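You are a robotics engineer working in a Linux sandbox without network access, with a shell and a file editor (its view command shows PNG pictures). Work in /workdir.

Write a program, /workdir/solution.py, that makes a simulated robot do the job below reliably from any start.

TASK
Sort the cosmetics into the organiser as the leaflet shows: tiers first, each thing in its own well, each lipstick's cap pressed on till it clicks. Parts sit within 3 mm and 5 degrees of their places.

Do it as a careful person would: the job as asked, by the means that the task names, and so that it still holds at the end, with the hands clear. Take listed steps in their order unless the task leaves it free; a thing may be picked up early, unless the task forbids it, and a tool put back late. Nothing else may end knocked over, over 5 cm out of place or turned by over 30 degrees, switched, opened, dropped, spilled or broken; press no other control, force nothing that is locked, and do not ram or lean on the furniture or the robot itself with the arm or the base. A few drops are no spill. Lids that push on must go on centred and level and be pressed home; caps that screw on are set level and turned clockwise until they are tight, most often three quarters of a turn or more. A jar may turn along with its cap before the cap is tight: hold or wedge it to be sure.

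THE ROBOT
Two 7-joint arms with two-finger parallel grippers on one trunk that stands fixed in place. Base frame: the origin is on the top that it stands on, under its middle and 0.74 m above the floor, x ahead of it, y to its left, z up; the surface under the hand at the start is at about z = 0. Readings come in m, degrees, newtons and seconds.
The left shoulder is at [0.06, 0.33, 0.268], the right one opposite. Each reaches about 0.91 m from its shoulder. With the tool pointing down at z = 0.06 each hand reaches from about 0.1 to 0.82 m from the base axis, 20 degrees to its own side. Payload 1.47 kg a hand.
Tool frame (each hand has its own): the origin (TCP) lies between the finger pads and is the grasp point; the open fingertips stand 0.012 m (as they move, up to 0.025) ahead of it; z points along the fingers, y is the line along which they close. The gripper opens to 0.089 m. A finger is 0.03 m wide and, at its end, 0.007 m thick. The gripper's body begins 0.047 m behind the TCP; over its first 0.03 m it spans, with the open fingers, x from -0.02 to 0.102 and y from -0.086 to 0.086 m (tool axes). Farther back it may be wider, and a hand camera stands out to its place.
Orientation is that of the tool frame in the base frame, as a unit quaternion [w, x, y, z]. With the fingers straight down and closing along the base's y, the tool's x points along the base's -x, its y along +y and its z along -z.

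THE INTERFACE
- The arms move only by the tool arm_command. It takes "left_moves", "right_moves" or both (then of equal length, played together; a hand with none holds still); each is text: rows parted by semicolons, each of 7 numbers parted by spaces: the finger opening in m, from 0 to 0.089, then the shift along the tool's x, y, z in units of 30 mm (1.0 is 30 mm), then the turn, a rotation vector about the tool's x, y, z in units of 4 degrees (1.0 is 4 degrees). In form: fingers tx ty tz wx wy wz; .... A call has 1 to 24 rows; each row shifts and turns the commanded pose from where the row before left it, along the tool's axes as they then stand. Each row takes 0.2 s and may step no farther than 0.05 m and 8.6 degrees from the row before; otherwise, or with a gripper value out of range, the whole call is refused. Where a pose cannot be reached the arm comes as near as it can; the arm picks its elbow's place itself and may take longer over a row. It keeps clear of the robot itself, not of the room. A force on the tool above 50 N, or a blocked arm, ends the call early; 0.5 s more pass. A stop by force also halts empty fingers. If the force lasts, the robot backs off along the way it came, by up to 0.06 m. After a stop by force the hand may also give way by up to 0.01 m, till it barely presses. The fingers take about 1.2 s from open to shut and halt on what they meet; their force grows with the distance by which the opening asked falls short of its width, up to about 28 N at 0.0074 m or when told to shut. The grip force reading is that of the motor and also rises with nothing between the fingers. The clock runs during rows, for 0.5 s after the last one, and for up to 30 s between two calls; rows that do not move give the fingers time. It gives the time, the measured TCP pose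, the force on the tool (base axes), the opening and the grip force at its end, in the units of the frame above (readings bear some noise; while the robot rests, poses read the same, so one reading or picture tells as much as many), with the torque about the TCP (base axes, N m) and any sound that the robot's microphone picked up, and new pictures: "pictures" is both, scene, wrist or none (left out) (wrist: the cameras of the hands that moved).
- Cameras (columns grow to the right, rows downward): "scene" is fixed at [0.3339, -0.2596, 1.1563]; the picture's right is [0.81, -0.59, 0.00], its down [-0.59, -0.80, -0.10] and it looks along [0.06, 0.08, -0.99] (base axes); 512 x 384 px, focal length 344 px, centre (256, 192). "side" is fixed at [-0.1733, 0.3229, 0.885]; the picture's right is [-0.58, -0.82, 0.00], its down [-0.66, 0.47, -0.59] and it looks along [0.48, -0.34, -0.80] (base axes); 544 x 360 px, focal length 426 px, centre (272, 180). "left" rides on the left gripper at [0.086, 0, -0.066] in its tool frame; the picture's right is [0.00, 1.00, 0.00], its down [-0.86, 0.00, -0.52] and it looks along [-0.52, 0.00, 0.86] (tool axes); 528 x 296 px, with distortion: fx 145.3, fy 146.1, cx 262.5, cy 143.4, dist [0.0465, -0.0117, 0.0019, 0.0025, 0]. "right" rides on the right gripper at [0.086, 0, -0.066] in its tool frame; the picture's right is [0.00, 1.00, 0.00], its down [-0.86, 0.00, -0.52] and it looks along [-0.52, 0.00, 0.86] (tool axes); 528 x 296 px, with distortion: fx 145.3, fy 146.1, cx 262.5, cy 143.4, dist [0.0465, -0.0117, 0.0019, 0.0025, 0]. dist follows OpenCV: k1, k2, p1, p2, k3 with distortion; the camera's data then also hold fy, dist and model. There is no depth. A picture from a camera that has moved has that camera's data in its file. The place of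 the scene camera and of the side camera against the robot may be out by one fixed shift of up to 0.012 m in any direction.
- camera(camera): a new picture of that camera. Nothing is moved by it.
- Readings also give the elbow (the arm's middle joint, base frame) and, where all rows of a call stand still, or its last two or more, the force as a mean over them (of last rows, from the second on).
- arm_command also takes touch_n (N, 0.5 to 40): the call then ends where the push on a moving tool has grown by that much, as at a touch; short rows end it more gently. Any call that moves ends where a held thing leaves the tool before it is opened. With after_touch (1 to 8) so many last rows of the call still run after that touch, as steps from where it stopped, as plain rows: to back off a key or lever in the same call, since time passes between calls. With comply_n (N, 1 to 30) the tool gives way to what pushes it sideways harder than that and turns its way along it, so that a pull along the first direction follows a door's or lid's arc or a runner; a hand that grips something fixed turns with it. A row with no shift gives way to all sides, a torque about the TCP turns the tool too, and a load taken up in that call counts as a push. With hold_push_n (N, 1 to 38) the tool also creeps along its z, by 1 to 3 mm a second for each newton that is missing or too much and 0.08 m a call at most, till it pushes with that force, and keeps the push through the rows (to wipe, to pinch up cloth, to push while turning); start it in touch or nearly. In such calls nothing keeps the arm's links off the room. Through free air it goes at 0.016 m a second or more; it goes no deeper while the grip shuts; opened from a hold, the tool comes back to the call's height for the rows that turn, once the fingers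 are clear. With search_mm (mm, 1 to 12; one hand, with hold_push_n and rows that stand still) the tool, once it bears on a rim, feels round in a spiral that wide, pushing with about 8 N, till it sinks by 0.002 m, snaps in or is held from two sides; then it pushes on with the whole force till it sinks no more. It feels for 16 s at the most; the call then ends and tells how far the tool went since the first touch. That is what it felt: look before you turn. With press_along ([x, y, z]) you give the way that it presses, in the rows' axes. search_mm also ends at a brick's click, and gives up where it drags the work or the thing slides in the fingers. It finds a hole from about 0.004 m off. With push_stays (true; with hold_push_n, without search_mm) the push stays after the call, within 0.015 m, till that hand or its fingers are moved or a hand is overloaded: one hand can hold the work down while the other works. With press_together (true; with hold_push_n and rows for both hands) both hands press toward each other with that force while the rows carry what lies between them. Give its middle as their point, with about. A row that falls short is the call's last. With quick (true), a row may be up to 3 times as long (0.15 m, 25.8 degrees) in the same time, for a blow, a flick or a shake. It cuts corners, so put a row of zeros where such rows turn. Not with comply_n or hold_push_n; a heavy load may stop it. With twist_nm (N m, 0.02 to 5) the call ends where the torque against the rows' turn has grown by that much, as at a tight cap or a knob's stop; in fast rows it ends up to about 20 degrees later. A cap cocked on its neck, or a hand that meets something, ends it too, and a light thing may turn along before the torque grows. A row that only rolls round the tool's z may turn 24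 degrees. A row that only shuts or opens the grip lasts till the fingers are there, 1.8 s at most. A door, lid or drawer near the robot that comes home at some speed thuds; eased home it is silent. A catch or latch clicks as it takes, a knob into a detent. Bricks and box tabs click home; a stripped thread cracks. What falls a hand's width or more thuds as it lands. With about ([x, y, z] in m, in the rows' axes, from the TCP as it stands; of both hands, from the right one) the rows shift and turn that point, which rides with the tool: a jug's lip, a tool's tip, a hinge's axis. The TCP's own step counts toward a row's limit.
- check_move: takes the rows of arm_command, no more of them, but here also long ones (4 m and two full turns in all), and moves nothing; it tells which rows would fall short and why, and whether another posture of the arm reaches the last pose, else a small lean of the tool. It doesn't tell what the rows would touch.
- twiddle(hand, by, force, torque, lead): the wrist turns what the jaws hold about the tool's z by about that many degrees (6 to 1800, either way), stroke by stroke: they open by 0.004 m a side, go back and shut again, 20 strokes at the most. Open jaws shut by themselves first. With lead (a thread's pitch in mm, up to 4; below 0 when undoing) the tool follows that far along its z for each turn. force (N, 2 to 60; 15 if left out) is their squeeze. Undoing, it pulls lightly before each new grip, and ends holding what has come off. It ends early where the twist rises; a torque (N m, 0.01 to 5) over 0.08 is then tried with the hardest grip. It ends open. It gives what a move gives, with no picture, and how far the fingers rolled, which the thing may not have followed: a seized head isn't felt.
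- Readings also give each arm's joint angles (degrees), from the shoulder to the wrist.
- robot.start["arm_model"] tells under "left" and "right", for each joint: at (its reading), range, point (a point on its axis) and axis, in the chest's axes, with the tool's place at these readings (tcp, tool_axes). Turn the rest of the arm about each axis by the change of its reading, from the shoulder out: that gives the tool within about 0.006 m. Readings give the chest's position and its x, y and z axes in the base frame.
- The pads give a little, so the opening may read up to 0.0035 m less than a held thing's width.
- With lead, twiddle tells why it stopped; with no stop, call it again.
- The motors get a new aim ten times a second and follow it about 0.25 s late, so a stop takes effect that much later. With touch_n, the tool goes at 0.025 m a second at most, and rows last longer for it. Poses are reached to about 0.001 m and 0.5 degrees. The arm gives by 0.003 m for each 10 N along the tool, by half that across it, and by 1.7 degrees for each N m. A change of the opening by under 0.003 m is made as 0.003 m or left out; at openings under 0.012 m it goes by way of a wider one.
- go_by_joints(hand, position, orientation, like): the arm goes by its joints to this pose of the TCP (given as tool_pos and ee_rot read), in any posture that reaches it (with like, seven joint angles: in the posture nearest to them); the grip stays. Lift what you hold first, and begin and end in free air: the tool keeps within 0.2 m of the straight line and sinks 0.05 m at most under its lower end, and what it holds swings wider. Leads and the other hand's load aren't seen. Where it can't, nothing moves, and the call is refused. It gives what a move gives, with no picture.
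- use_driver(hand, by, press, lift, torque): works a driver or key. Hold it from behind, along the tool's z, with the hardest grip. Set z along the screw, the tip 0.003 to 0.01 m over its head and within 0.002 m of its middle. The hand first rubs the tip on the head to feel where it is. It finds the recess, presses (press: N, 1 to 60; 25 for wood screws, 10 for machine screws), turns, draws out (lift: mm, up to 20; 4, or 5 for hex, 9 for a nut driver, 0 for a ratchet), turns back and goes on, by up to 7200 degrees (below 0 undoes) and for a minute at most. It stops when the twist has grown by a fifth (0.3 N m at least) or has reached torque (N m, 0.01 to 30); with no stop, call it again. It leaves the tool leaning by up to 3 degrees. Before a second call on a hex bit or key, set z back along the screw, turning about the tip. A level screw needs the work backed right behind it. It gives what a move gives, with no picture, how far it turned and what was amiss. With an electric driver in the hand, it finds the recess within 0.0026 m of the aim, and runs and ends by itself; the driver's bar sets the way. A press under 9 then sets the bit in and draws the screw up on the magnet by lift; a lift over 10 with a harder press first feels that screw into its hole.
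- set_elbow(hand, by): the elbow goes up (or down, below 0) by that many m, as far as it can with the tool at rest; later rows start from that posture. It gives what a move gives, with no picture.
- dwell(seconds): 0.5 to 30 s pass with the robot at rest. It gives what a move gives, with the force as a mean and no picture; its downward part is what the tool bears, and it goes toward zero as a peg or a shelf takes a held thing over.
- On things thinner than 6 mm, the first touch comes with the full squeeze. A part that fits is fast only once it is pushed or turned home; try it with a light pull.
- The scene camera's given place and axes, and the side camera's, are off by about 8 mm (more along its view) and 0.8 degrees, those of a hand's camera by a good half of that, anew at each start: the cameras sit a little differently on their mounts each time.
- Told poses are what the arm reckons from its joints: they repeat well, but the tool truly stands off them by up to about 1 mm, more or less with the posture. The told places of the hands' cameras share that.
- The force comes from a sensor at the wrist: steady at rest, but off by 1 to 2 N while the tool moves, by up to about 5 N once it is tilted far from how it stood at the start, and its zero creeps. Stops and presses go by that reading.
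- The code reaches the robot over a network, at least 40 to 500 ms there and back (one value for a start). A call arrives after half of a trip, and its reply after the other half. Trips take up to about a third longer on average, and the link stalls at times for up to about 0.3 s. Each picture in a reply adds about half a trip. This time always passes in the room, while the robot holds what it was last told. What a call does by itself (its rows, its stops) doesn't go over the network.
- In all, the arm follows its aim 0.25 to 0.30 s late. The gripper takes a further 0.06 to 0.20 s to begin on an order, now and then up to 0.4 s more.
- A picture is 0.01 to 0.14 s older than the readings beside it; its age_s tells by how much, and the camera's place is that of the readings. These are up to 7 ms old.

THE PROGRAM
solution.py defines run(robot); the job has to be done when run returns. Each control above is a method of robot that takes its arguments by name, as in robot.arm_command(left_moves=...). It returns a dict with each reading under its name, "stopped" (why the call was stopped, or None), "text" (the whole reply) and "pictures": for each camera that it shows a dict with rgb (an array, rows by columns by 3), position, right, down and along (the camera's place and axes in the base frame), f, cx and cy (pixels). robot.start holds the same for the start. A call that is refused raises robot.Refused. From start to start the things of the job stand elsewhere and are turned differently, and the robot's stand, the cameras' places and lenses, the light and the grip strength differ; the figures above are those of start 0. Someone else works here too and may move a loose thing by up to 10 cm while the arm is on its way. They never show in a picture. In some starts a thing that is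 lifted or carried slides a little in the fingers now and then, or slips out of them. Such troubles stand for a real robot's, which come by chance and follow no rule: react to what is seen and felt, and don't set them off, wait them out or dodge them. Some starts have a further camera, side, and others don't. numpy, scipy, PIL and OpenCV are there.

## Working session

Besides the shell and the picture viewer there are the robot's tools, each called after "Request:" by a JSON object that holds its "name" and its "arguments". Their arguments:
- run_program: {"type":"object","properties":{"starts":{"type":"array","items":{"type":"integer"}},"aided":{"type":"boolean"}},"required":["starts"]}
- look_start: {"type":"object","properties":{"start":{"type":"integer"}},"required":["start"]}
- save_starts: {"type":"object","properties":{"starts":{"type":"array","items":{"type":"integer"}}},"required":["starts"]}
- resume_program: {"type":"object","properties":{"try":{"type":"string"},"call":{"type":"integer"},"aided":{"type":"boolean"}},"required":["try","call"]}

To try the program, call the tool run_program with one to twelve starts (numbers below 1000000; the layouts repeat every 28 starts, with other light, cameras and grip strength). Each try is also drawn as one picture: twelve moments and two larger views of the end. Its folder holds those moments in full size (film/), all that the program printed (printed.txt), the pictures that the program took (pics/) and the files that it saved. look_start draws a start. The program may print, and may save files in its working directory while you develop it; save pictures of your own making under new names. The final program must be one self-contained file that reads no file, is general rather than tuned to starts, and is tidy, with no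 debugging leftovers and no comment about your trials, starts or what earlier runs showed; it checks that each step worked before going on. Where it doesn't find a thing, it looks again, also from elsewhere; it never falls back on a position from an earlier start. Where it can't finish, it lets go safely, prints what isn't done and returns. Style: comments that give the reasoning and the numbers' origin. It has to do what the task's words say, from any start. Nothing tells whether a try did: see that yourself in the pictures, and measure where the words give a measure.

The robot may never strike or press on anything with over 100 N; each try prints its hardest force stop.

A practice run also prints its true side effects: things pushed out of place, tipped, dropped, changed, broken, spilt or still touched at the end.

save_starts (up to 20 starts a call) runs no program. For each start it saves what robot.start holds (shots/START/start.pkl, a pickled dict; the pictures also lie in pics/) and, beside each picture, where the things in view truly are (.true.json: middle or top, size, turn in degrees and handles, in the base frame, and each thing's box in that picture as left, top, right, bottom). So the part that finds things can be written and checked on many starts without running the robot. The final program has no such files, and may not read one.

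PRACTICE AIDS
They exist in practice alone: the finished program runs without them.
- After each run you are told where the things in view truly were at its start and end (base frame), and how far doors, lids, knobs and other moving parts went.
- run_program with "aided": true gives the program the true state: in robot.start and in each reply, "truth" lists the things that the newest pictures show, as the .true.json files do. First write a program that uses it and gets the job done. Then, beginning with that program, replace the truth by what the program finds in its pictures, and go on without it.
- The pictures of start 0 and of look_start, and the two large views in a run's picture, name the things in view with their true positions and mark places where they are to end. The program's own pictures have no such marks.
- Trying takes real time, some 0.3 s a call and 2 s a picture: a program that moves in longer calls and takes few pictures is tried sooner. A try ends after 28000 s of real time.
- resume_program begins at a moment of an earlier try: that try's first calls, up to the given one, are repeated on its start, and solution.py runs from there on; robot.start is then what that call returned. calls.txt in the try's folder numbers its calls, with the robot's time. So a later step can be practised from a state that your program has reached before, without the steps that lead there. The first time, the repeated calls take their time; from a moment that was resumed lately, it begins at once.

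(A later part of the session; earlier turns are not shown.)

```bash
cd /workdir; cat src/e_scene.py
```

```text
# ---------------------------------------------------------------------------------------------
# Finding things
# ---------------------------------------------------------------------------------------------

def grid_points(xs, ys, step):
    return np.stack(np.meshgrid(np.arange(*xs, step), np.arange(*ys, step), [0.0]), -1).reshape(-1, 3)


MAP_CELL = 12.0
MAP = grid_points((0, 960), (-1080, 1080), MAP_CELL).reshape(180, 80, 3)


def room_map(covered):
    """For each cell, how far it is to a covered patch of 60 by 60 or more."""
    patches = cv2.morphologyEx(covered.astype(np.uint8), cv2.MORPH_OPEN, np.ones((5, 5)))
    return MAP_CELL * np.minimum(cv2.distanceTransform(1 - patches, cv2.DIST_L2, 5), 99)


def on_map(values, points):
    column, row = np.round((points - MAP[0, 0])[:, :2] / MAP_CELL).astype(int).T
    return values[np.clip(row, 0, len(MAP) - 1), np.clip(column, 0, MAP.shape[1] - 1)]


def standing(shape):
    return np.eye(4)


def upside_down(shape):
    return shift(z=shape.height) @ turn(x=180)


def lying(shape):
    """The pose of a round thing on its side, with its middle over the origin."""
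    foot = shape.rows[shape.rows[:, 1] < 1, 0].max()
    tilt = np.degrees(np.arctan(((shape.rows[:, 0] - foot) / np.maximum(shape.rows[:, 1], 1)).max()))
    if shape.crimp:       # a tube tips toward its thin end
        foot, tilt = foot + 1.5, -4
    return shift(-shape.height / 2, 0, foot) @ turn(y=90 - tilt) @ turn(z=90 * (shape.crimp > 0))


def grounded(shape, pose):
    """Turned as in this pose, but over the origin and with its lowest point on the floor."""
    points = transform(pose, shape.hull)
    return shift(*-points.mean(0)[:2], -points[:, 2].min()) @ pose


def rolled(body, pose, angle):
    """The same place, turned about the body's own x through its middle."""
    middle = shift(z=body.shape.height / 2)
    return pose @ middle @ turn(x=angle) @ inverse(middle)


class Scene:
    """Where all things are, as far as the pictures have shown."""

    REACHED = (50, 740), (-870, 680)     # the part of the table that a hand can get to

    def __init__(self, shoulders):
        self.leaflet, self.base = Body("leaflet", LEAFLET), Body("base", BASE)
        self.trays = [Body("blue tray", BLUE_TRAY), Body("dark tray", DARK_TRAY)]
        self.robot = [Body("robot", shape) for shape in (MAST, ARM_FOOT, ARM_FOOT)]
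        for body, place in zip(self.robot, [(0, 0)] + shoulders):
            body.pose = shift(*place[:2])
        self.tiers, self.cosmetics, self.caps = [], [], []
        for name, (height, depth, y, names) in TIERS.items():
            self.tiers.append(Body(name, tier(height, names), self.base, shift(0, y, BASE_FLOOR)))
            row = [Body(name, COSMETICS[name], self.tiers[-1], shift(x, 0, height - depth))
                   for x, name in wells(names)]
            # Short things go first, since the hand has to come lowest for them.
            self.cosmetics = sorted(row, key=lambda body: body.shape.height) + self.cosmetics
        for body in self.cosmetics:
            if body.name.endswith("lipstick"):
                paint = body.name.split()[0]
                self.caps.append(Body(paint + " cap", cap(paint), body, shift(z=CAP_SEAT)))
        self.parts = self.tiers + self.cosmetics + self.caps
        self.clutter = np.zeros((0, 3))      # points on the table where something else may stand
        # Maps of how far it is to where that covers a wide patch, and to where it may be tall.
        self.patch_room = self.tall_room = np.full(MAP.shape[:2], 999.0)
        self.wall = np.inf                   # the x at which the table ends
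        self.first_views = []

    def known(self):
        return [body for body in [self.leaflet, self.base] + self.robot + self.trays + self.parts
                if body.pose is not None]

    def floor(self, points, supports=None):
        """The height of what a loose thing would rest on at these points."""
        heights = np.zeros(len(points))
        for body in supports or self.trays + self.tiers:
            if body.pose is not None:
                inside = body.shape.offset(transform(inverse(body.pose), points)) < 0
                heights[inside] = body.pose[2, 3] + body.shape.rows[-1, 1]
        return heights

    def merit(self, views, body, pose):
        return likeness(sightings(views, body, pose, self.known()), pose[None]).sum()

    def judge(self, views, body, pose, span):
        """Settles a guess on its level. Gives its merit and its pose."""
        for span in (span, 3):
            pose = settle(sightings(views, body, pose, self.known(), 5), pose, on_table(body, pose, span))
        return self.merit(views, body, pose), pose

    def judge_fallen(self, views, body, pose, spans):
        """The same for a body that may lie anyhow: it is settled across, then along its length."""
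        for span in spans:
            seen = sightings(views, body, pose, self.known(), 5)
            for axes in ([0, 1, 1, 1, 0, 0], [1, 0, 0, 0, 1, 1]):
                frame, freedom = anyhow(body, pose, span)
                pose = settle(seen, pose, (frame, freedom * axes))
        return self.merit(views, body, pose), pose

    def fit_fallen(self, views, body, pose):
        """And the fine fit of its edges that follows."""
        body.pose = pose
        for _ in range(2):
            adjust(sightings(views, body, body.pose, self.known()), {body: anyhow(body, body.pose, 3)})
        pose, body.pose = body.pose, None
        return self.merit(views, body, pose), pose

    def presence(self, views, body, pose):
        """Whether a known thing is there. Its edges tell more than its colours, which shade alters."""
        return likeness(sightings(views, body, pose, self.known()), pose[None])[:, 0] @ [0.4, 1]

    def stands(self, views, body, pose):
        """Bare ground rates under 0.4. A tier that was moved along its length may rate 0.7, but
        then it rates higher still further along."""
        there = self.presence(views, body, pose)
        if body in self.tiers and not body.done and 0.44 < there < 0.8:
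            along = (self.judge(views, body, pose @ shift(x=x), 14)[1] for x in (-84, -56, -28, 28, 56, 84))
            return all(self.presence(views, body, other) < there + 0.05 for other in along)
        return there > 0.44

    def recheck(self, views, body):
        """Tells whether the body is still about where it was, and if so fits it anew."""
        pose = self.judge(views, body, body.pose, 5)[1]
        note('stock', body.name, self.presence(views, body, pose))  # DEV
        if not self.stands(views, body, pose):
            return False
        body.pose = pose
        self.refine(views, [body])
        return True

    def refine(self, views, bodies, calibrate=False):
        """Fits bodies at rest to the nearest views of each camera."""
        bodies, others = [body for body in bodies if body.pose is not None], self.known()
        cameras = [[view for view in views if view.arm.side == side] for side in ("left", "right")]
        adjust([seen for body in bodies for own in cameras
                for seen in sightings(own, body, body.pose, others)],
               {body: on_table(body, body.pose, 4) for body in bodies}, calibrate)
        for body in bodies:
            body.doubt = 0.6

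    def guesses(self, views, body, rest, cells, count, step):
        """The likest places among the cells, best first, each with its merit."""
        shape = body.shape
        cells = np.c_[cells[:, :2], self.floor(cells) if shape.round else cells[:, 2]]
        for other in self.known():
            if other is not body and other not in self.trays:
                cells = cells[other.distance(cells + [0, 0, 9]) > (6 if shape.round else 15)]
        whole_turn = shape.round and abs(rest[2, 2]) < 0.9
        yaws = np.arange(0, 360 if whole_turn else 180, 15) if spins(body, rest) else [0]
        found = [self.judge(views, body, pose, step)
                 for pose in (candidates(views, body, rest, cells, yaws, count) if len(cells) else [])]
        return sorted(found, key=lambda guess: -guess[0])

    def find_leaflet(self, views):
        """Its footprint has bare wood before it and on both sides. It faces the robot."""
        line = np.linspace(0, 1, 12)[:, None]
        sides = [((-200, -75, 0) + line * (400, 0, 0), np.array([0, -9, 0]))] + [
            ((210 * way, -65, 0) + line * (0, 120, 0), np.array([9 * way, 0, 0])) for way in (-1, 1)]
        probes = np.vstack([points + way * out for way in (1, -1) for points, out in sides])
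        bare = bare_table(views, grid_points((0, 1100), (-1100, 1100), 4.0)).reshape(550, 275)
        poses = spread_out(grid_points((450, 800), (-700, 500), 8.0), np.arange(-106, -73, 2))
        x, y, _ = np.round(transform_all(poses, probes) / 4).astype(int).T
        outside, inside = bare[y + 275, x].reshape(2, -1, len(poses)).mean(1)
        if (outside - inside).max() > 0.8:
            self.leaflet.pose = poses[(outside - inside).argmax()] @ LEAFLET_REST

    def find_fixed(self, views):
        if self.leaflet.pose is None:
            self.find_leaflet(views)
        for body in [self.base] + self.trays:
            if body.pose is None:
                cells = grid_points(*self.REACHED, 24.0)
                if self.base.pose is not None:       # the trays are at hand, unlike other work
                    cells = cells[np.linalg.norm(cells - self.base.centre(), axis=1) < 620]
                found = self.guesses(views, body, np.eye(4), cells, 5, 24)
                if found and found[0][0] > 1.0:
                    pose = found[0][1]       # its front, -y, is toward the robot
                    body.pose = pose if pose[0, 1] > 0 else pose @ turn(z=180)

    def vacant(self, body, pose):
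        core = transform(pose, body.shape.skin * [0.6, 0.6, 1])
        in_well = body.shape.round and abs(pose[2, 2]) > 0.8
        return all(other.distance(core).min() > -1 for other in self.parts
                   if other.pose is not None and not (in_well and other in self.tiers))

    def share_out(self, offers, least):
        """Gives each body the best place offered to it, surest first, and no place to two."""
        for merit, body, pose in sorted(offers, key=lambda offer: -offer[0]):
            if body.pose is None and merit > least and self.vacant(body, pose):
                body.pose = pose
                note('found', body.name, merit, body.centre(), pose[:3, 2], heading(pose[:3, 0]))  # DEV

    def ways(self, views, body, pose):
        """A tier looks much the same turned round, or a well further along."""
        found = [self.judge(views, body, way, 6) for way in (pose, pose @ turn(z=180))]
        pitch = np.diff([x for x, _ in wells(TIERS[body.name][3])])[0]
        return found + [self.judge(views, body, way @ shift(x=x), 6) for merit, way in found
                        for x in (-pitch, pitch) if merit > 0.8]

    def standing_tiers(self, views, cells, count):
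        """Offers for the missing tiers. Their heights and their wells' sizes tell which is which."""
        return [(merit, body, way) for body in self.tiers if body.pose is None
                for first, pose in self.guesses(views, body, np.eye(4), cells, count, 14)[:4]
                if first > 0.5 for merit, way in self.ways(views, body, pose)]

    def fallen_poses(self, views, body, cells):
        """Poses for a tier that may lie on any face, on top of other things, and aslant.

        First the line along which it lies is found, then how it is rolled about that.
        """
        masked = [view.without([tier for tier in self.tiers if tier.pose is not None]) for view in views]
        starts = [pose for roll in (0, 90) for z in (0, 35) for pose in candidates(
            masked, body, grounded(body.shape, turn(x=roll)), cells + [0, 0, z], np.arange(0, 180, 15), 3)]
        lines = [self.judge_fallen(views, body, pose, (18, 9)) for pose in starts + [body.home()]]
        merit, line = max(lines, key=lambda line: line[0] * self.vacant(body, line[1]))
        if merit < 0.4:
            return []
        ways = [self.judge_fallen(views, body, rolled(body, line @ turn(z=yaw), roll), (10,))
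                for yaw in (0, 180) for roll in range(0, 360, 30)]
        ways.sort(key=lambda way: -way[0] - 0.07 * way[1][2, 2])
        return [self.fit_fallen(views, body, pose)[1] for _, pose in ways[:6]]

    def find_moved_tiers(self, views, cells):
        """A pose that hides the wells has less to get wrong, and one that is fitted six ways has
        more to gain, so both are marked down. A tier that has caught on a rib of the base stands
        at least 5 high, so one within 3.5 of its place is in it."""
        missing = [body for body in self.tiers if body.pose is None]
        offers = [(self.presence(views, body, pose), body, pose)
                  for _, body, pose in self.standing_tiers(views, cells, 10)]
        offers += [(self.presence(views, body, pose) + 0.07 * pose[2, 2] - 0.11, body, pose)
                   for body in missing for pose in self.fallen_poses(views, body, cells)]
        note('offers', sorted([offer[0] for offer in offers])[::-1][:8])  # DEV
        self.share_out(offers, 0.62)
        for body in missing:
            if body.pose is not None and np.less(gap(body.pose, body.home()), (3.5, 5)).all():
                body.pose, body.done = body.home(), True

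    def fallen_guesses(self, views, body, cells, count):
        """Guesses for a round thing that may stand, lie, or lean on something. A fit with five
        freedoms has more to gain than a level one, so it is marked down."""
        def guesses(rests, count):
            return [(self.novelty(body, *guess), guess[1]) for rest in rests
                    for guess in self.guesses(views, body, rest, cells, count, 5)]

        level = guesses([rest(body.shape) for rest in (standing, lying, upside_down)], count)
        slanted = guesses([grounded(body.shape, turn(y=90 - slope) @ turn(z=90))
                           for slope in (-55, -28, 28, 55)], 3)
        starts = sorted(level + slanted, key=lambda guess: -guess[0])[:6]
        fits = [self.fit_fallen(views, body, self.judge_fallen(views, body, pose, (12, 5))[1])
                for merit, pose in starts if merit > 0.3]
        return level + [(self.novelty(body, merit, pose) - 0.12, pose) for merit, pose in fits]

    def novelty(self, body, merit, pose):
        """Someone else's thing may look like a lost one, but then it did in the first pictures too."""
        if body.moved and self.clutter_distance(body.centre(pose)[None]) < 20:
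            then = likeness(sightings(self.first_views, body, pose, []), pose[None]).sum()
            return merit - max(then - 0.3, 0)
        return merit

    def find_round(self, views, bodies, cells, least, rest=None):
        """A doubtful find is taken only after a wider search, with the sure ones out of the way.

        That search skips other people's sheets, where a like colour would draw all the guesses.
        """
        clear = cells[on_map(self.patch_room, cells) > MAP_CELL]
        for places, count, margin in ((cells, 4, 0.25), (clear, 14, 0)):
            offers = []
            for body in bodies:
                if body.pose is None:
                    found = (self.guesses(views, body, rest(body.shape), places, count, 5) if rest
                             else self.fallen_guesses(views, body, places, count))
                    offers += [(merit, body, pose) for merit, pose in found]
            self.share_out(offers, least + margin)

    def face_labels(self):
        """In the trays the labels face the tray's front. Knowing that keeps them to the front."""
        for body in self.cosmetics:
            for tray in self.trays:
                if body.pose is not None and tray.pose is not None and body.upright() and (
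                        tray.shape.offset(transform(inverse(tray.pose), body.centre())) < 0):
                    yaw = heading(tray.pose[:3, 0]) - heading(body.pose[:3, 0])
                    body.pose = body.pose @ turn(z=180 * round(yaw / 180) if body.shape.crimp else yaw)

    def note_clutter(self, views):
        """Where no wood shows, something else stands. It may be tall, as a wall or a sign is, if
        that holds for a wide patch and for the air over it."""
        covered = bare_table(views, MAP) < 0
        self.wall = MAP[0, covered[abs(MAP[:, 0, 1]) < 600].mean(0) < 0.7, 0].max(initial=600)
        for body in self.known():
            covered &= body.distance(MAP) > 15
        self.clutter, self.patch_room = MAP[covered], room_map(covered)
        covered &= MAP[..., 0] > 300
        for z in (40, 80, 120):
            covered &= bare_table(views, MAP + [0, 0, z]) < 0
        self.tall_room = room_map(covered)

    def clutter_distance(self, points):
        return np.min(np.linalg.norm(points[:, None, :2] - self.clutter[:, :2], axis=2), 1, initial=999)

    def free_spots(self, body):
        """Places on the bare table, with the room round each."""
        spots = grid_points((200, 590), (-720, 570), 30.0)
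        room = np.min([other.distance(spots + [0, 0, 10]) for other in self.known() if other is not body]
                      + [self.clutter_distance(spots)], axis=0)
        free = (room > 50) & (self.floor(spots) == 0) & (on_map(self.tall_room, spots) > 130)
        return spots[free], room[free]
```

```bash
cd /workdir; cat src/c_vision.py
```

```text
# ---------------------------------------------------------------------------------------------
# Seeing
# ---------------------------------------------------------------------------------------------

RAY_STOPS = np.r_[2.5, 4, np.arange(6, 40, 3), np.arange(42, 190, 6)]


class View:
    """One picture of a hand camera, undistorted, with the place that it was taken from."""

    def __init__(self, arm):
        picture = arm.reply["pictures"][arm.side]
        self.arm, self.width = arm, arm.width()
        self.lens = np.array([[picture["f"], 0, picture["cx"]],
                              [0, picture["fy"], picture["cy"]], [0, 0, 1]])
        self.size = picture["rgb"].shape[1::-1]
        maps = cv2.initUndistortRectifyMap(self.lens, np.array(picture["dist"]), None, self.lens,
                                           self.size, cv2.CV_32FC1)
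        self.rgb = cv2.remap(picture["rgb"], *maps, cv2.INTER_CUBIC, borderMode=cv2.BORDER_REPLICATE)
        self.framed = ((maps[0] > 2) & (maps[0] < self.size[0] - 3)
                       & (maps[1] > 2) & (maps[1] < self.size[1] - 3))
        # The camera's axes are told with more digits than the tool's.
        axes = Rotation.from_matrix(np.transpose(
            [picture[key] for key in ("right", "down", "along")])).as_matrix()
        self.tool = make_pose(arm.pose()[:3, 3], axes @ CAMERA[:3, :3].T)
        # In logarithms an edge is as strong in shadow as in light.
        self.smooth = cv2.GaussianBlur(self.rgb.astype(np.float32), (0, 0), 0.7)
        self.logs = np.log(self.smooth + 20)
        across, down = (cv2.Sobel(self.logs, -1, *order, scale=1 / 8) for order in ((1, 0), (0, 1)))
        self.grain = np.stack([(across ** 2 - down ** 2).sum(-1), 2 * (across * down).sum(-1)], -1)
        self.refresh()

    def aim(self):
        self.camera = self.tool @ self.arm.mount
        self.eye = self.camera[:3, 3]
        self.matrix = self.lens @ inverse(self.camera)[:3]

    def refresh(self):
        """Works out what depends on the camera's mount and tint."""
        self.aim()
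        self.codes = colour_codes(np.log((self.smooth + BLACK_LEVEL) * self.arm.tint))
        hidden = np.pad(~self.framed[3:-3, 3:-3], 3, constant_values=True).astype(np.uint8)
        hand = finger_balls(self.width)
        pixels, depths = self.project(transform(self.tool, hand[:, :3]))
        for pixel, depth, radius in zip(pixels, depths, hand[:, 3]):
            size = radius * self.lens[0, 0] / depth + self.arm.doubt
            cv2.circle(hidden, (round(pixel[0]), round(pixel[1])), round(size), 1, -1)
        housing = self.project(transform(self.tool, np.array([[37.0, 0, -52]])))[0][0, 1]
        hidden[int(housing - 2 * self.arm.doubt):] = 1
        self.clear = hidden == 0

    def without(self, bodies):
        """A copy in which the pixels of these bodies don't count."""
        view, covered = copy.copy(self), np.zeros(self.clear.shape, np.uint8)
        for body in bodies:
            pixels, depths = self.project(transform(body.pose, body.shape.hull))
            if depths.min() > 10:
                cv2.fillConvexPoly(covered, cv2.convexHull(pixels.astype(np.int32)), 1)
        view.clear = self.clear & (covered == 0)
        return view

    def project(self, points):
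        seen = points @ self.matrix[:, :3].T + self.matrix[:, 3]
        depths = np.maximum(seen[..., 2], 10)
        return np.where(seen[..., 2:] > 10, seen[..., :2] / depths[..., None], -99), depths

    def cells(self, points):
        """The row and column that each point falls on; what is outside falls on the frame."""
        pixels = self.project(points)[0] + 0.5
        return (np.clip(pixels[..., 1], 0, self.size[1] - 1).astype(int),
                np.clip(pixels[..., 0], 0, self.size[0] - 1).astype(int))

    def light(self, points):
        """The median brightness at the points, as a logarithm."""
        return np.median(np.log((self.smooth[self.cells(points)] + BLACK_LEVEL)).mean(1))

    def normals(self, points, tangents):
        way = unit(self.project(points + 0.1 * tangents)[0] - self.project(points)[0])
        return np.stack([way[..., 1], -way[..., 0]], -1)


def white_balance(views):
    """The gains that give the table its usual colour: it is the commonest one near that."""
    grid = np.stack(np.meshgrid(np.arange(100, 560, 12), np.arange(-700, 600, 12), [0]), -1)
    samples = []
    for view in views:
        cells = view.cells(grid)
        near = np.linalg.norm(grid - view.eye, axis=-1) < 500
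        samples.append(np.log(view.smooth[cells][view.clear[cells] & near] + BLACK_LEVEL))
    away = np.vstack(samples) - np.log(np.add(PAINTS["wood"][:3], BLACK_LEVEL))
    hues, cast = away - away.mean(1, keepdims=True), np.zeros(3)
    for width in (0.15, 0.1, 0.07, 0.05, 0.05):
        weights = np.exp(-0.5 * ((hues - cast) ** 2).sum(1) / width ** 2)
        cast = np.average(hues, 0, weights)
    return np.exp(-np.average(away, 0, weights))


def bare_table(views, points):
    """From -1 to 1: how sure it is that wood shows at these points, in the two best views."""
    evidence = [np.full(points.shape[:-1], -1.0)] * 2
    for view in views:
        cells = view.cells(points)
        near = np.linalg.norm(points - view.eye, axis=-1) < 650
        evidence.append(np.where(view.clear[cells] & near,
                                 EVIDENCE[PAINT_INDEX["wood"], view.codes[cells]], -1))
    return np.sort(evidence, axis=0)[-2:].mean(0)


def rough_mount(views):
    """The camera's place to 2 mm, from where the open fingers stand in its pictures.

    The black fingers are all that is dark in every picture. Points just inside their outline
    are compared with points just outside it, for each shift of the camera.
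    """
    light = np.percentile([view.logs.mean(2) for view in views], 80, axis=0)
    light = np.minimum(light, np.median(light) - 0.3).astype(np.float32)
    view = views[0]
    y, z = view.width / 2 + 0.6, fingertip(view.width)
    corners = [(-14, y, z - 36), (-14, y, z - 2), (14, y + 0.5, z - 1.2),
               (14, y + 6, z - 1.2), (15.5, y + 7.5, z - 20)]
    points, tangents = (np.vstack(part) for part in zip(*(
        line_mark(start, end, 2.0) for start, end in zip(corners, corners[1:]))))
    points, tangents = np.r_[points, points * [1, -1, 1]], np.r_[tangents, tangents * [-1, 1, -1]]
    points = transform(view.tool, points)
    across = view.normals(points, tangents @ view.tool[:3, :3].T)
    grid = np.stack(np.meshgrid(*[np.arange(-6, 7)] * 3), -1).reshape(-1, 1, 3)
    best = np.zeros(3)
    for step in (3.0, 1.0, 0.25):
        shifts = best + step * grid
        pixels = view.project(points - shifts @ view.camera[:3, :3].T)[0]
        outside, inside = (cv2.remap(light, (pixels + side * (1 + step) * across).astype(np.float32),
                                     None, cv2.INTER_LINEAR) for side in (1, -1))
        best = shifts[(outside - inside).sum(1).argmax(), 0]
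    return view.arm.mount @ shift(*best)


def transform_all(poses, points):
    return points @ poses[:, :3, :3].transpose(0, 2, 1) + poses[:, None, :3, 3]


class Sighting:
    """The parts of a body that a view would show if the body stood at about this pose."""

    def __init__(self, view, body, pose, others):
        self.view, self.body, self.pose, shape = view, body, pose, body.shape
        eye = transform(inverse(pose), view.eye)
        centre = body.centre(pose)
        way = unit(view.eye - centre)
        self.blockers = [other for other in others if other is not body and np.linalg.norm(
            np.cross(way, other.centre() - centre)) < shape.reach + other.shape.reach]
        facing = (shape.normals * unit(eye - shape.skin)).sum(1)
        chosen = np.nonzero(facing > 0.15)[0]
        chosen = chosen[self._visible(shape.skin[chosen])]
        self.skin, self.paints = shape.skin[chosen], shape.skin_paints[chosen]
        depths = view.project(transform(pose, self.skin))[1]
        self.pixel_counts = (shape.areas * facing)[chosen] * (view.lens[0, 0] / depths) ** 2
        points, tangents = shape.edges(eye)
        chosen = self._visible(points)
        self.points, self.tangents = points[chosen], tangents[chosen]
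        self.across = view.normals(transform(pose, self.points), self.tangents @ pose[:3, :3].T)
        self.scale = view.lens[0, 0] / np.maximum(
            np.linalg.norm(eye - self.points, axis=1), 100)        # pixels per mm

    def _visible(self, local):
        points = transform(self.pose, local)
        visible = self.view.clear[self.view.cells(points)] & (points[:, 2] > -20)
        rays = points[:, None] + RAY_STOPS[:, None] * unit(self.view.eye - points)[:, None]
        own = transform(inverse(self.pose), rays[visible])
        visible[visible] = self.body.shape.distance(own).min(1) > -0.7
        for other in self.blockers:
            visible[visible] = other.distance(rays[visible]).min(1) > 1.0
        return visible

    def rate(self, poses):
        """For each pose: the sums of colour and of edge evidence, and their weights."""
        view = self.view
        cells = view.cells(transform_all(poses, self.skin))
        colour = (EVIDENCE[self.paints, view.codes[cells]] * view.clear[cells]) @ self.pixel_counts
        cells = view.cells(transform_all(poses, self.points))
        x, y = self.across.T
        power = np.maximum((view.grain[cells] * np.c_[x * x - y * y, 2 * x * y]).sum(-1), 0)
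        edge = (power / (power + EDGE_POWER) * view.clear[cells]) @ self.scale ** 2
        return np.array([colour, edge]), np.array([self.pixel_counts.sum(), (self.scale ** 2).sum()])

    def measure(self, pose, reach):
        """Finds each edge point's edge within so many pixels, to a fraction of a pixel.

        Gives the points in the body's frame, the pixels found, their normals and their weights.
        """
        view, points = self.view, transform(pose, self.points)
        pixels = view.project(points)[0]
        across = view.normals(points, self.tangents @ pose[:3, :3].T)
        steps = np.arange(-reach - 1, reach + 1.01, 0.5)
        strip = (pixels[:, None, None] + steps[:, None, None] * across[:, None, None]
                 + np.array([-0.8, 0, 0.8])[:, None] * (across @ [[0, 1], [-1, 0]])[:, None, None])
        strip = strip.reshape(len(points), -1, 2).astype(np.float32)
        values = cv2.remap(view.logs, strip, None, cv2.INTER_CUBIC)
        values = np.exp(0.7 * values).reshape(len(points), len(steps), 3, 3).mean(2)
        slope = np.linalg.norm(values[:, 2:] - values[:, :-2], axis=2)
        before, at, after, steps = slope[:, :-2], slope[:, 1:-1], slope[:, 2:], steps[2:-2]
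        merit = ((at > before) & (at >= after)) * np.sqrt(at) * np.exp(-1.4 * (steps / reach) ** 2)
        best = np.arange(len(points)), merit.argmax(1)
        before, at, after = before[best], at[best], after[best]
        offsets = steps[best[1]] + 0.25 * (before - after) / np.minimum(before - 2 * at + after, -1e-6)
        contrast = at / (0.7 * np.linalg.norm(values[:, len(steps) // 2 + 2], axis=1) / np.sqrt(3))
        weights = np.clip(contrast / 0.12 - 0.15, 0, 1) * (merit[best] > 0)
        return self.points, pixels + offsets[:, None] * across, across, weights


EDGE_POWER = 0.05 ** 2


def sightings(views, body, pose, others, most=8):
    """Sightings from the nearest views that show some of the body."""
    centre = body.centre(pose)
    found = []
    for view in sorted(views, key=lambda view: np.linalg.norm(view.eye - centre)):
        hull = transform(pose, body.shape.hull)
        if len(found) < most and view.clear[view.cells(hull)].mean() > 0.15:
            sighting = Sighting(view, body, pose, others)
            if len(sighting.points) >= 8:
                found.append(sighting)
    return found


def likeness(seen, poses):
    """How well the pictures agree with each pose: colour from -1 to 1 and edges from 0 to 1."""
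    if not seen:
        return np.zeros((2, len(poses)))
    sums, weights = (sum(part) for part in zip(*(sighting.rate(poses) for sighting in seen)))
    return sums / (weights + [30, 3])[:, None]       # a glimpse of a few pixels counts for little


def twists(values):
    """Poses from rows of a shift and a rotation vector."""
    poses = np.tile(np.eye(4), (len(values), 1, 1))
    poses[:, :3, 3] = values[:, :3]
    poses[:, :3, :3] = Rotation.from_rotvec(np.radians(values[:, 3:])).as_matrix()
    return poses


def twist(values):
    return twists(values[None])[0]


def spread_out(cells, yaws):
    """A pose at every cell for every yaw."""
    return twists(np.c_[np.repeat(cells, len(yaws), axis=0), np.zeros((len(cells) * len(yaws), 2)),
                        np.tile(yaws, len(cells))])


def spins(body, pose):
    """Whether turning the body about an upright changes its look."""
    return not body.shape.round or body.shape.crimp > 0 or abs(pose[2, 2]) < 0.9


def on_table(body, pose, span):
    """The freedom of a body that rests on something level: a frame, and how far the body may be
    out along and about that frame's axes."""
    yaw = min(np.degrees(span / (body.shape.crimp or body.shape.reach)), 40) * spins(body, pose)
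    return shift(*body.centre(pose)), np.array([span, span, 0, 0, 0, yaw])


def anyhow(body, pose, span):
    """The freedom of a body that may lie at any height and slant. The frame's x runs along it."""
    shape, swing = body.shape, np.degrees(span / body.shape.reach)
    frame = make_pose(body.centre(pose), pose[:3, :3]) @ turn(y=-90 * shape.round)
    roll = 1.5 * span * (shape.crimp > 0 or not shape.round)
    return frame, np.array([span, span, span, roll, swing, swing])


def settle(seen, pose, freedom):
    """The likest pose within a freedom, by grids that grow finer."""
    frame, spans = freedom
    grid = np.stack(np.meshgrid(*[np.arange(-3, 4) if span else [0] for span in spans]), -1)
    best, steps = np.zeros(6), spans / 3
    while True:
        values = best + grid.reshape(-1, 6) * steps
        poses = frame @ twists(values) @ (inverse(frame) @ pose)
        colour, edge = likeness(seen, poses)
        # Coarse steps may straddle an edge. Of two poses that look alike the nearer one wins.
        k = (colour + edge * min(1.5, 3 / steps[:3].max())
             - 0.02 * ((values / (spans + 1e-9)) ** 2).sum(1)).argmax()
        if steps[:3].max() < 1:
            return poses[k]
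        best, steps = values[k], steps / 2.2


def slopes_of(view, points, across):
    """How each edge point's pixel moves along its normal as the point moves."""
    pixels, depths = view.project(points)
    rows = view.matrix[:, :3]
    return (across @ rows[:2] - np.outer((across * pixels).sum(1), rows[2])) / depths[:, None], pixels


def twist_rows(slopes, points, frame):
    """The same for a shift (mm) and a turn (degrees) of the points in this frame."""
    moments = np.radians(np.cross(points - frame[:3, 3], slopes))
    return np.c_[slopes @ frame[:3, :3], moments @ frame[:3, :3]]


def adjust(seen, freedoms, calibrate=False):
    """Moves bodies till their edges fit best. freedoms maps each body to its freedom.

    The cameras move on their mounts as well: freely and for good in a calibration, otherwise a
    little and for this fit alone, so that far and slanting edges count for no more than is due.
    """
    arms = list(dict.fromkeys(sighting.view.arm for sighting in seen))
    order = {thing: 6 * k + np.arange(6) for k, thing in enumerate([*freedoms, *arms])}
    play = np.repeat([3, 1] if calibrate else [0.3, 0.15], 3)
    sigmas = np.concatenate([sigma for _, sigma in freedoms.values()] + [play] * len(arms))
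    starts, mounts = {body: body.pose for body in freedoms}, {arm: arm.mount for arm in arms}

    def aim(values):
        for arm in arms:
            arm.mount = mounts[arm] @ twist((values * sigmas)[order[arm]])
        for sighting in seen:
            sighting.view.aim()

    values = np.zeros(len(sigmas))
    for number, reach in enumerate((2.5, 2, 1.5)):
        edges = [sighting.measure(sighting.body.pose, reach) for sighting in seen]
        for tolerance in (4, 1.5, 0.6) if number == 0 else (0.5, 0.35):
            normal, pull = np.eye(len(sigmas)), -values
            for sighting, (local, found, across, weights) in zip(seen, edges):
                view, body = sighting.view, sighting.body
                points = transform(body.pose, local)
                slopes, pixels = slopes_of(view, points, across)
                misses = ((found - pixels) * across).sum(1)
                weights = weights / (1 + (misses / tolerance) ** 2)
                columns = np.r_[order[body], order[view.arm]]
                rows = np.c_[twist_rows(slopes, points, freedoms[body][0]),
                             -twist_rows(slopes, points, view.camera)] * sigmas[columns]
                # Neighbouring points err together, so each counts as if 0.7 pixels out.
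                normal[np.ix_(columns, columns)] += rows.T * weights @ rows / 0.7 ** 2
                pull[columns] += rows.T * weights @ misses / 0.7 ** 2
            values = values + np.linalg.solve(normal, pull)
            for body, (frame, _) in freedoms.items():
                body.pose = frame @ twist((values * sigmas)[order[body]]) @ inverse(frame) @ starts[body]
            aim(values)
    if not calibrate:
        aim(0 * values)


def candidates(views, body, rest, cells, yaws, count):
    """The few places among the cells (x, y, z of the floor) that look most like the body.

    rest is the body's pose over a cell. First the upright over each cell is tested for any of
    the body's colours, then the best cells are tested with its whole skin at every turn.
    """
    shape = body.shape
    top = transform(rest, shape.hull)[:, 2].max()
    palette = EVIDENCE[[PAINT_INDEX[paint] for paint in set(shape.paints) - {"any"}]].max(0)
    probes = cells[:, None] + np.outer([0.35, 0.6, 0.9], [0, 0, top])
    sums, weights = 0, 0.3
    for view in views:
        at = view.cells(probes)
        weight = view.clear[at] * (300 / np.linalg.norm(probes - view.eye, axis=-1)) ** 4
        sums, weights = sums + (palette[view.codes[at]] * weight).sum(1), weights + weight.sum(1)
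    cells = cells[np.argsort(-sums / weights)[:min(1500, 12000 // len(yaws))]]
    places = spread_out(cells, yaws)
    poses = places @ rest
    few = np.searchsorted(np.cumsum(shape.areas), (np.arange(90) + 0.5) / 90 * shape.areas.sum())
    points = transform_all(poses, shape.skin[few]).astype(np.float32)
    normals = (shape.normals[few] @ poses[:, :3, :3].transpose(0, 2, 1)).astype(np.float32)
    sums, weights = 0, 2.0
    for view in views:
        at, way = view.cells(points), view.eye.astype(np.float32) - points
        length = np.sqrt(np.einsum("ijk,ijk->ij", way, way))
        weight = view.clear[at] * np.maximum(np.einsum("ijk,ijk->ij", normals, way), 0) / length
        weight *= (300 / length) ** 3
        sums = sums + (EVIDENCE[shape.skin_paints[few], view.codes[at]] * weight).sum(1)
        weights = weights + weight.sum(1)
    merits, best = sums / weights, []
    apart = 1.5 * max(shape.half.min(), shape.radius)
    while len(best) < count and merits.max() > -0.5:
        k = merits.argmax()
        best.append(poses[k])
        merits[np.linalg.norm(places[:, :3, 3] - places[k, :3, 3], axis=1) < apart] = -1
    return best
```

```bash
cd /workdir; cat src/d_arm.py; cat dev/g2.py dev/g3.py dev/drop.py
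```

```text
# ---------------------------------------------------------------------------------------------
# Arms
# ---------------------------------------------------------------------------------------------

ROW_SHIFT, ROW_TURN, ROWS_PER_CALL = 30.0, 4.0, 24    # the units and the limit of arm_command
MOST_TURN = 7.5                                        # a row may turn by 8.6
SPARE = np.array([15, 8, 15, 4, 15, 8, 15])            # kept free at the ends of each joint's range
SWIFT, EASY, FEEL, CREEP = 30, 12, 4, 1.5              # row lengths; a row takes 0.2 s
PARKED = np.array([-145, 45, 107, 95, -43, 99, 40.0])  # the upper arm leans back and outward
WRIST = shift(z=-250)
TOUCH = 5.0                                            # the force reads 2 N off while moving


class Arm:
    """One arm: its kinematics, its camera's calibration and what its hand holds."""

    def __init__(self, robot, side):
        self.robot, self.side = robot, side
        self.outward = 1 if side == "left" else -1
        self.reply = robot.start
        model = robot.start["arm_model"][side]
        chest = make_pose(np.multiply(robot.start["chest position"], 1000),
                          np.transpose(robot.start["chest axes"]))
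        self.zero, self.limits = np.array(model["at"]), np.array(model["range"])
        self.pivots = transform(chest, np.multiply(model["point"], 1000))
        self.axes = unit(np.array(model["axis"]) @ chest[:3, :3].T)
        self.tool = chest @ make_pose(np.multiply(model["tcp"], 1000),
                                      np.transpose(model["tool_axes"]))
        self.shoulder = self.pivots[0]
        self.opening = WIDEST
        self.mount, self.tint = CAMERA, np.ones(3)    # the camera's pose on the tool, its gains
        self.doubt = 9                                # pixels by which the mount may be out
        self.held, self.grip = None, None    # the body in the hand and its pose in the tool frame
        self.held_width = self.taken_from = None
        self.clicks = 0                      # how many snaps the microphone has heard

    def pose(self):
        w, x, y, z = self.reply[self.side + "_ee_rot"]
        return make_pose(np.multiply(self.reply[self.side + "_tool_pos"], 1000),
                         Rotation.from_quat([x, y, z, w]).as_matrix())

    def width(self):
        return 1000 * self.reply[self.side + "_gripper_width"]

    def joints(self):
        return np.array(self.reply[self.side + "_joint angles"])

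    def forward(self, joints):
        """The tool's pose, and each joint's pivot and axis, at these joint angles."""
        pose, pivots, axes = np.eye(4), [], []
        for pivot, axis, angle in zip(self.pivots, self.axes, joints - self.zero):
            pivots.append(transform(pose, pivot))
            axes.append(pose[:3, :3] @ axis)
            pose = pose @ shift(*pivot) @ turn(*(axis * angle)) @ shift(*-pivot)
        return pose @ self.tool, np.array(pivots), np.array(axes)

    def azimuth(self, pose):
        return heading((pose @ WRIST)[:3, 3] - self.shoulder)

    def posture(self, goal, last_joint=0.0):
        """Joint angles for a tool pose, or None where it is out of reach.

        The elbow is kept high, clear of all that stands on the table. It swings out only as far
        as it takes to keep the last joint, within half a turn of last_joint, off its stops.
        """
        joints = np.array([self.azimuth(goal) * self.axes[0, 2], -10, 0, 130, 0, 60, 0.0])
        pose, _, axes = self.forward(joints)
        roll = heading((inverse(pose) @ goal)[:3, 0]) * (axes[6] @ pose[:3, 2])
        joints[6] = np.clip(last_joint + wrap(roll - last_joint), -160, 160)
        for _ in range(30):
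            pose, pivots, axes = self.forward(joints)
            miss = np.r_[goal[:3, 3] - pose[:3, 3], 5 * rotation_vector(goal @ inverse(pose))]
            slopes = np.r_[np.radians(np.cross(axes, pose[:3, 3] - pivots)).T, 5 * axes.T]
            excess = joints - np.clip(joints, self.limits[:, 0] + SPARE, self.limits[:, 1] - SPARE)
            pull = np.array([0, 0, 0.004, 0, 0.002, 0, 0]) + 0.05 * (excess != 0)
            away = np.where(excess != 0, excess, joints)
            step = np.linalg.lstsq(np.r_[slopes, np.diag(pull), 0.003 * np.eye(7)],
                                   np.r_[miss, -pull * away, np.zeros(7)], rcond=None)[0]
            joints = np.clip(joints + step * min(1, 20 / (abs(step).max() + 1e-9)),
                             self.limits[:, 0] + 3, self.limits[:, 1] - 3)
            if abs(step).max() < 0.3:
                break
        distance, angle = gap(self.forward(joints)[0], goal)
        bent = joints[3] > 50 and joints[5] > 15      # a straight elbow or wrist loses its way
        return joints if distance < 0.5 and angle < 0.2 and bent else None

    @staticmethod
    def line(start, goal, step):
        """Poses along a straight line, a row apart; the start is left out."""
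        way, spin = goal[:3, 3] - start[:3, 3], rotation_vector(inverse(start) @ goal)
        count = int(max(np.linalg.norm(way) / step, np.linalg.norm(spin) / MOST_TURN)) + 1
        return [shift(*way * part) @ start @ turn(*spin * part)
                for part in np.arange(1, count + 1) / count]

    def arc(self, start, goal, joints, pull):
        """Poses that swing the wrist round the shoulder, rolled as the last joint allows.

        Halfway the wrist is drawn in by pull, though to no nearer than 260. A hand that leans far
        comes upright to roll, or it might get into line with the forearm, where the wrist flips.
        """
        def polar(pose):
            return np.array([np.linalg.norm((pose @ WRIST)[:2, 3] - self.shoulder[:2]),
                             self.azimuth(pose), pose[2, 3], tool_yaw(pose)])

        def pose_at(part):
            radius, azimuth, z, _ = first + part * change
            radius -= min(max(radius - 260, 0), pull * np.sin(np.pi * part) ** 0.7)
            yaw = first[3] + change[3] * np.clip((part - begin) / (1 - end - begin), 0, 1)
            shares = np.clip([1 - 4 * part, 4 * part - 3] if begin or end else [1 - part, part], 0, 1)
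            pose = tool_pose((0, 0, z), yaw) @ turn(*shares @ leans)
            x, y = self.shoulder[:2] + radius * turn(z=azimuth)[:2, 0] - (pose @ WRIST)[:2, 3]
            return shift(x, y) @ pose

        first, change = polar(start), polar(goal) - polar(start)
        leans = np.array([rotation_vector(inverse(tool_pose((0, 0, 0), tool_yaw(pose))) @ pose)
                          for pose in (start, goal)])
        begin, end = 0.25 * (np.linalg.norm(leans, axis=1) > 20)
        roll = (joints[6] - self.joints()[6]) * (self.axes[6] @ self.tool[:3, 2])
        change[3] = change[1] - roll + wrap(change[3] - change[1] + roll)
        fine, poses = [pose_at(part) for part in np.arange(1, 200) / 200] + [goal], [start]
        for pose, following in zip(fine, fine[1:]):
            if np.greater(gap(poses[-1], following), (SWIFT, MOST_TURN)).any():
                poses.append(pose)
        return poses[1:] + [goal]

    def rows(self, steps):
        return {self.side + "_moves": ";".join(" ".join("%.5f" % value for value in (
            self.opening / 1000, *step[:3, 3] / ROW_SHIFT, *rotation_vector(step) / ROW_TURN))
            for step in steps)}

    def reaches(self, goal):
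        """Whether the robot expects to get there in a line, from the posture that it has."""
        return "short" not in self.robot.check_move(**self.rows([inverse(self.pose()) @ goal]))["text"]

    def send(self, steps, **options):
        """One call, of steps in the tool's own frame. Returns why it was stopped, or None."""
        self.hear(self.robot.arm_command(**self.rows(steps), **options))
        return self.reply["stopped"]

    def hear(self, reply):
        self.reply = reply
        self.clicks += any(word in str(reply.get("heard")) for word in ("snap", "click"))
        if self.held:
            body = self.held
            body.pose = self.pose() @ self.grip
            if "left the tool" in str(reply["stopped"]) or self.width() < 0.4 * self.held_width:
                self.held = None
                self.fingers(self.held_width + 6)      # it may have landed between them
                raise Lost("the %s has slipped out of the fingers" % body.name, body)

    def follow(self, poses, **options):
        """Steps are reckoned from the measured pose, which takes out the arm's slack."""
        for first in range(0, len(poses), ROWS_PER_CALL):
            part = [self.pose()] + poses[first:first + ROWS_PER_CALL]
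            distance, angle = gap(*part[:2])
            if distance > 49 or angle > 8.5:
                return "it fell short"
            if self.send([inverse(a) @ b for a, b in zip(part, part[1:])], **options):
                return self.reply["stopped"]
        return None

    def move(self, goal, step, **options):
        return self.follow(self.line(self.pose(), goal, step), **options)

    def feel(self, goal, step=FEEL):
        """Moves gently. Tells whether the hand met something on the way."""
        return bool(self.move(goal, step, touch_n=TOUCH))

    def lift(self, height):
        self.move(shift(z=height) @ self.pose(), EASY)

    def swing(self, poses):
        """Follows an arc in stages of 30 degrees round the shoulder.

        The arm picks its elbow's place itself and lets it lag in a swing, till it hangs low or
        gets stuck at a joint's stop. So the elbow is brought after, stage by stage.
        """
        azimuths = [self.azimuth(pose) for pose in poses]
        stages = abs(np.subtract(azimuths, azimuths[0])) // 30
        for stage in np.unique(stages):
            stopped = self.follow([poses[k] for k in np.nonzero(stages == stage)[0]])
            if stopped:
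                return stopped
            self.mend_posture(20)
        return None

    def mend_posture(self, tolerance):
        joints = self.posture(self.pose(), self.joints()[6])
        if joints is not None and abs(joints - self.joints())[2] > tolerance:
            before = self.joints()  # DEV
            self.change_posture(joints)
            note('  elbow', before[[0, 1, 2, 6]], joints[[0, 1, 2, 6]], self.joints()[[0, 1, 2, 6]])  # DEV

    def change_posture(self, joints):
        """Swings the elbow, the tool at rest. That only makes room, so a refusal is let pass."""
        x, y, z, w = Rotation.from_matrix(self.pose()[:3, :3]).as_quat().tolist()
        try:
            self.hear(self.robot.go_by_joints(hand=self.side, like=joints.tolist(), orientation=[w, x, y, z],
                                              position=list(self.reply[self.side + "_tool_pos"])))
        except self.robot.Refused as refusal:
            print("the %s elbow stays where it is: %s" % (self.side, refusal))

    def align(self, goal):
        for _ in range(3):
            distance, angle = gap(self.pose(), goal)
            if distance < 0.3 and angle < 0.17 or self.feel(goal):
                break

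    def stay(self, rows, **options):
        return self.send([np.eye(4)] * rows, **options)

    def push_down(self, rows, force, **options):
        """Straight down, however the tool leans."""
        self.stay(rows, hold_push_n=force, press_along=(-self.pose()[2, :3]).tolist(), **options)

    def fingers(self, opening):
        """A row that only works the grip lasts till the fingers are there."""
        if abs(min(opening, WIDEST) - self.opening) > 0.5:
            self.opening = min(opening, WIDEST)
            self.stay(3)

    def look(self):
        self.stay(1, pictures="wrist")
        return View(self)

from g1 import *
for run,name in CASES:
    job=Lite(run).job(first(run,name));sc=job.scene;b=sc.by[name];P=job.planner
    for i in range(3):
        t=time.time();plan=P.righting(b) if b.shape.round else P.homeward(b)
        if plan[0]: print(name,'hold found',round(plan[1],1),plan[0][2][2,2].round(1));break
        d=P.drawing(b);print(name,d and (d[0].side,d[2][:3,3].round(0)),round(time.time()-t,1))
        if not d: break
        b.pose=d[3]@b.pose
job=Lite('025_start50').job(778);b=job.scene.by['blusher'];plan=job.planner.righting(b);print('blusher',plan[0] and ((b.pose@plan[0][1].tool)[:3,2:].T,plan[0][1].span),job.planner.drawing(b))
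from f4 import *
ims=[];RR={}
for run,lo,hi,name,tn,mid in [('025_start47',926,945,'mascara','mascara',(453,266)),('025_start47',1072,1091,'tube','tube',(387,41)),('025_start47',1408,1430,'cologne','cologne',(268,245)),('025_start47',1560,1620,'cologne','cologne',(250,480)),('025_start50',680,700,'tube','tube',(560,117)),('025_start50',759,778,'blusher','blusher',(553,-184))]:
    R=RR.get(run) or RR.setdefault(run,Run(run));views,job=views_of(R,lo,hi);sc=job.scene;b=sc.by[name];b.pose=None;b.moved=True;views=views[:6]
    j0=R.job(90);sc.first_views=[R.view(k,job)[0] for k in R.looks()[:20]];j0.scene.note_clutter(sc.first_views);sc.clutter,sc.patch_room=j0.scene.clutter,j0.scene.patch_room
    cells=S.grid_points(*sc.REACHED,5.0);cells=cells[np.linalg.norm(cells[:,:2]-mid,axis=1)<180]
    t=time.time();g=sorted(sc.fallen_guesses(views,b,cells,4),key=lambda g:-g[0]);T=truth_at(R,lo,hi,tn)
    print(name,'%.0fs'%(time.time()-t),T and (T['centre'],T['tilt']),['%.2f %s %.0f'%(m,b.centre(p).round(0),np.degrees(np.arccos(p[2,2]))) for m,p in g[:3]],flush=True)
    b.pose=g[0][1];ims+=[crop(v,b,sc.known(),210) for v in sorted(views,key=lambda v:np.linalg.norm(v.eye-b.centre()))[:3]]
montage(ims,'../tmp/a.png',6)


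import random
_rng = random.Random()
_drops = {}
_send = Arm.send
MODE = '@MODE@'


def _dropping(self, steps, **options):
    b = self.held
    if b is None or not _drops.get('on'):
        self._plan = None
        return _send(self, steps, **options)
    if getattr(self, '_plan', None) is None:
        p, most = ((0.8, 2) if MODE == 'tiers' else (0.15, 1)) if not b.shape.round else (0.4, 1)
        self._plan = self.reply['clock'] + _rng.uniform(3, 14) if _rng.random() < p and _drops.get(b.name, 0) < most else 1e9
    n = max(int((self._plan - self.reply['clock']) / 0.2), 0)
    if n < len(steps) and 'hold_push_n' not in options and 'pictures' not in options:
        _drops[b.name] = _drops.get(b.name, 0) + 1
        key = self.side + '_moves'
        first = [self.rows(steps[:n])[key]] if n else []
        self.opening = self.held_width + 6
        reply = dict(self.robot.arm_command(**{key: ';'.join(first + [self.rows((steps[n:] + [np.eye(4)] * 2)[:2])[key]])}))
        reply['stopped'] = 'left the tool (DEV)'
        note('DROP', b.name, b.centre(self.pose() @ self.grip), np.multiply(reply[self.side + '_tool_pos'], 1000))
        self._plan = None
        self.hear(reply)
    return _send(self, steps, **options)


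Arm.send = _dropping
_survey = Job.survey


def _survey_then(self):
    _survey(self)
    _rng.seed(int(self.arms[0].robot.start['left_tool_pos'][2] * 1e4) + int(self.scene.base.pose[1, 3] / 10))
    if MODE == 'tiers':
        body = _rng.choice(self.scene.tiers)
        for _ in range(_rng.choice([1, 2])):
            try:
                body.pose = rolled(body, body.pose, 180)
                note('DEVROLL', body.name)
                self.shift_over(body, self.planner.rolling(body)[0])
            except Trouble as t:
                note('DEVTROUBLE', t); self.clear_hand(); self.forget(body)
            self.seek_lost()
            if body.pose is None: break
    _drops['on'] = True


Job.survey = _survey_then
if MODE == 'tiers':
    def _sort(self):
        self.survey()
        self.work_through(self.scene.tiers, self.finished)
        note('END', [float(b.done) for b in self.scene.tiers])
        self.scene.parts = self.scene.tiers
    Job.sort = _sort
```

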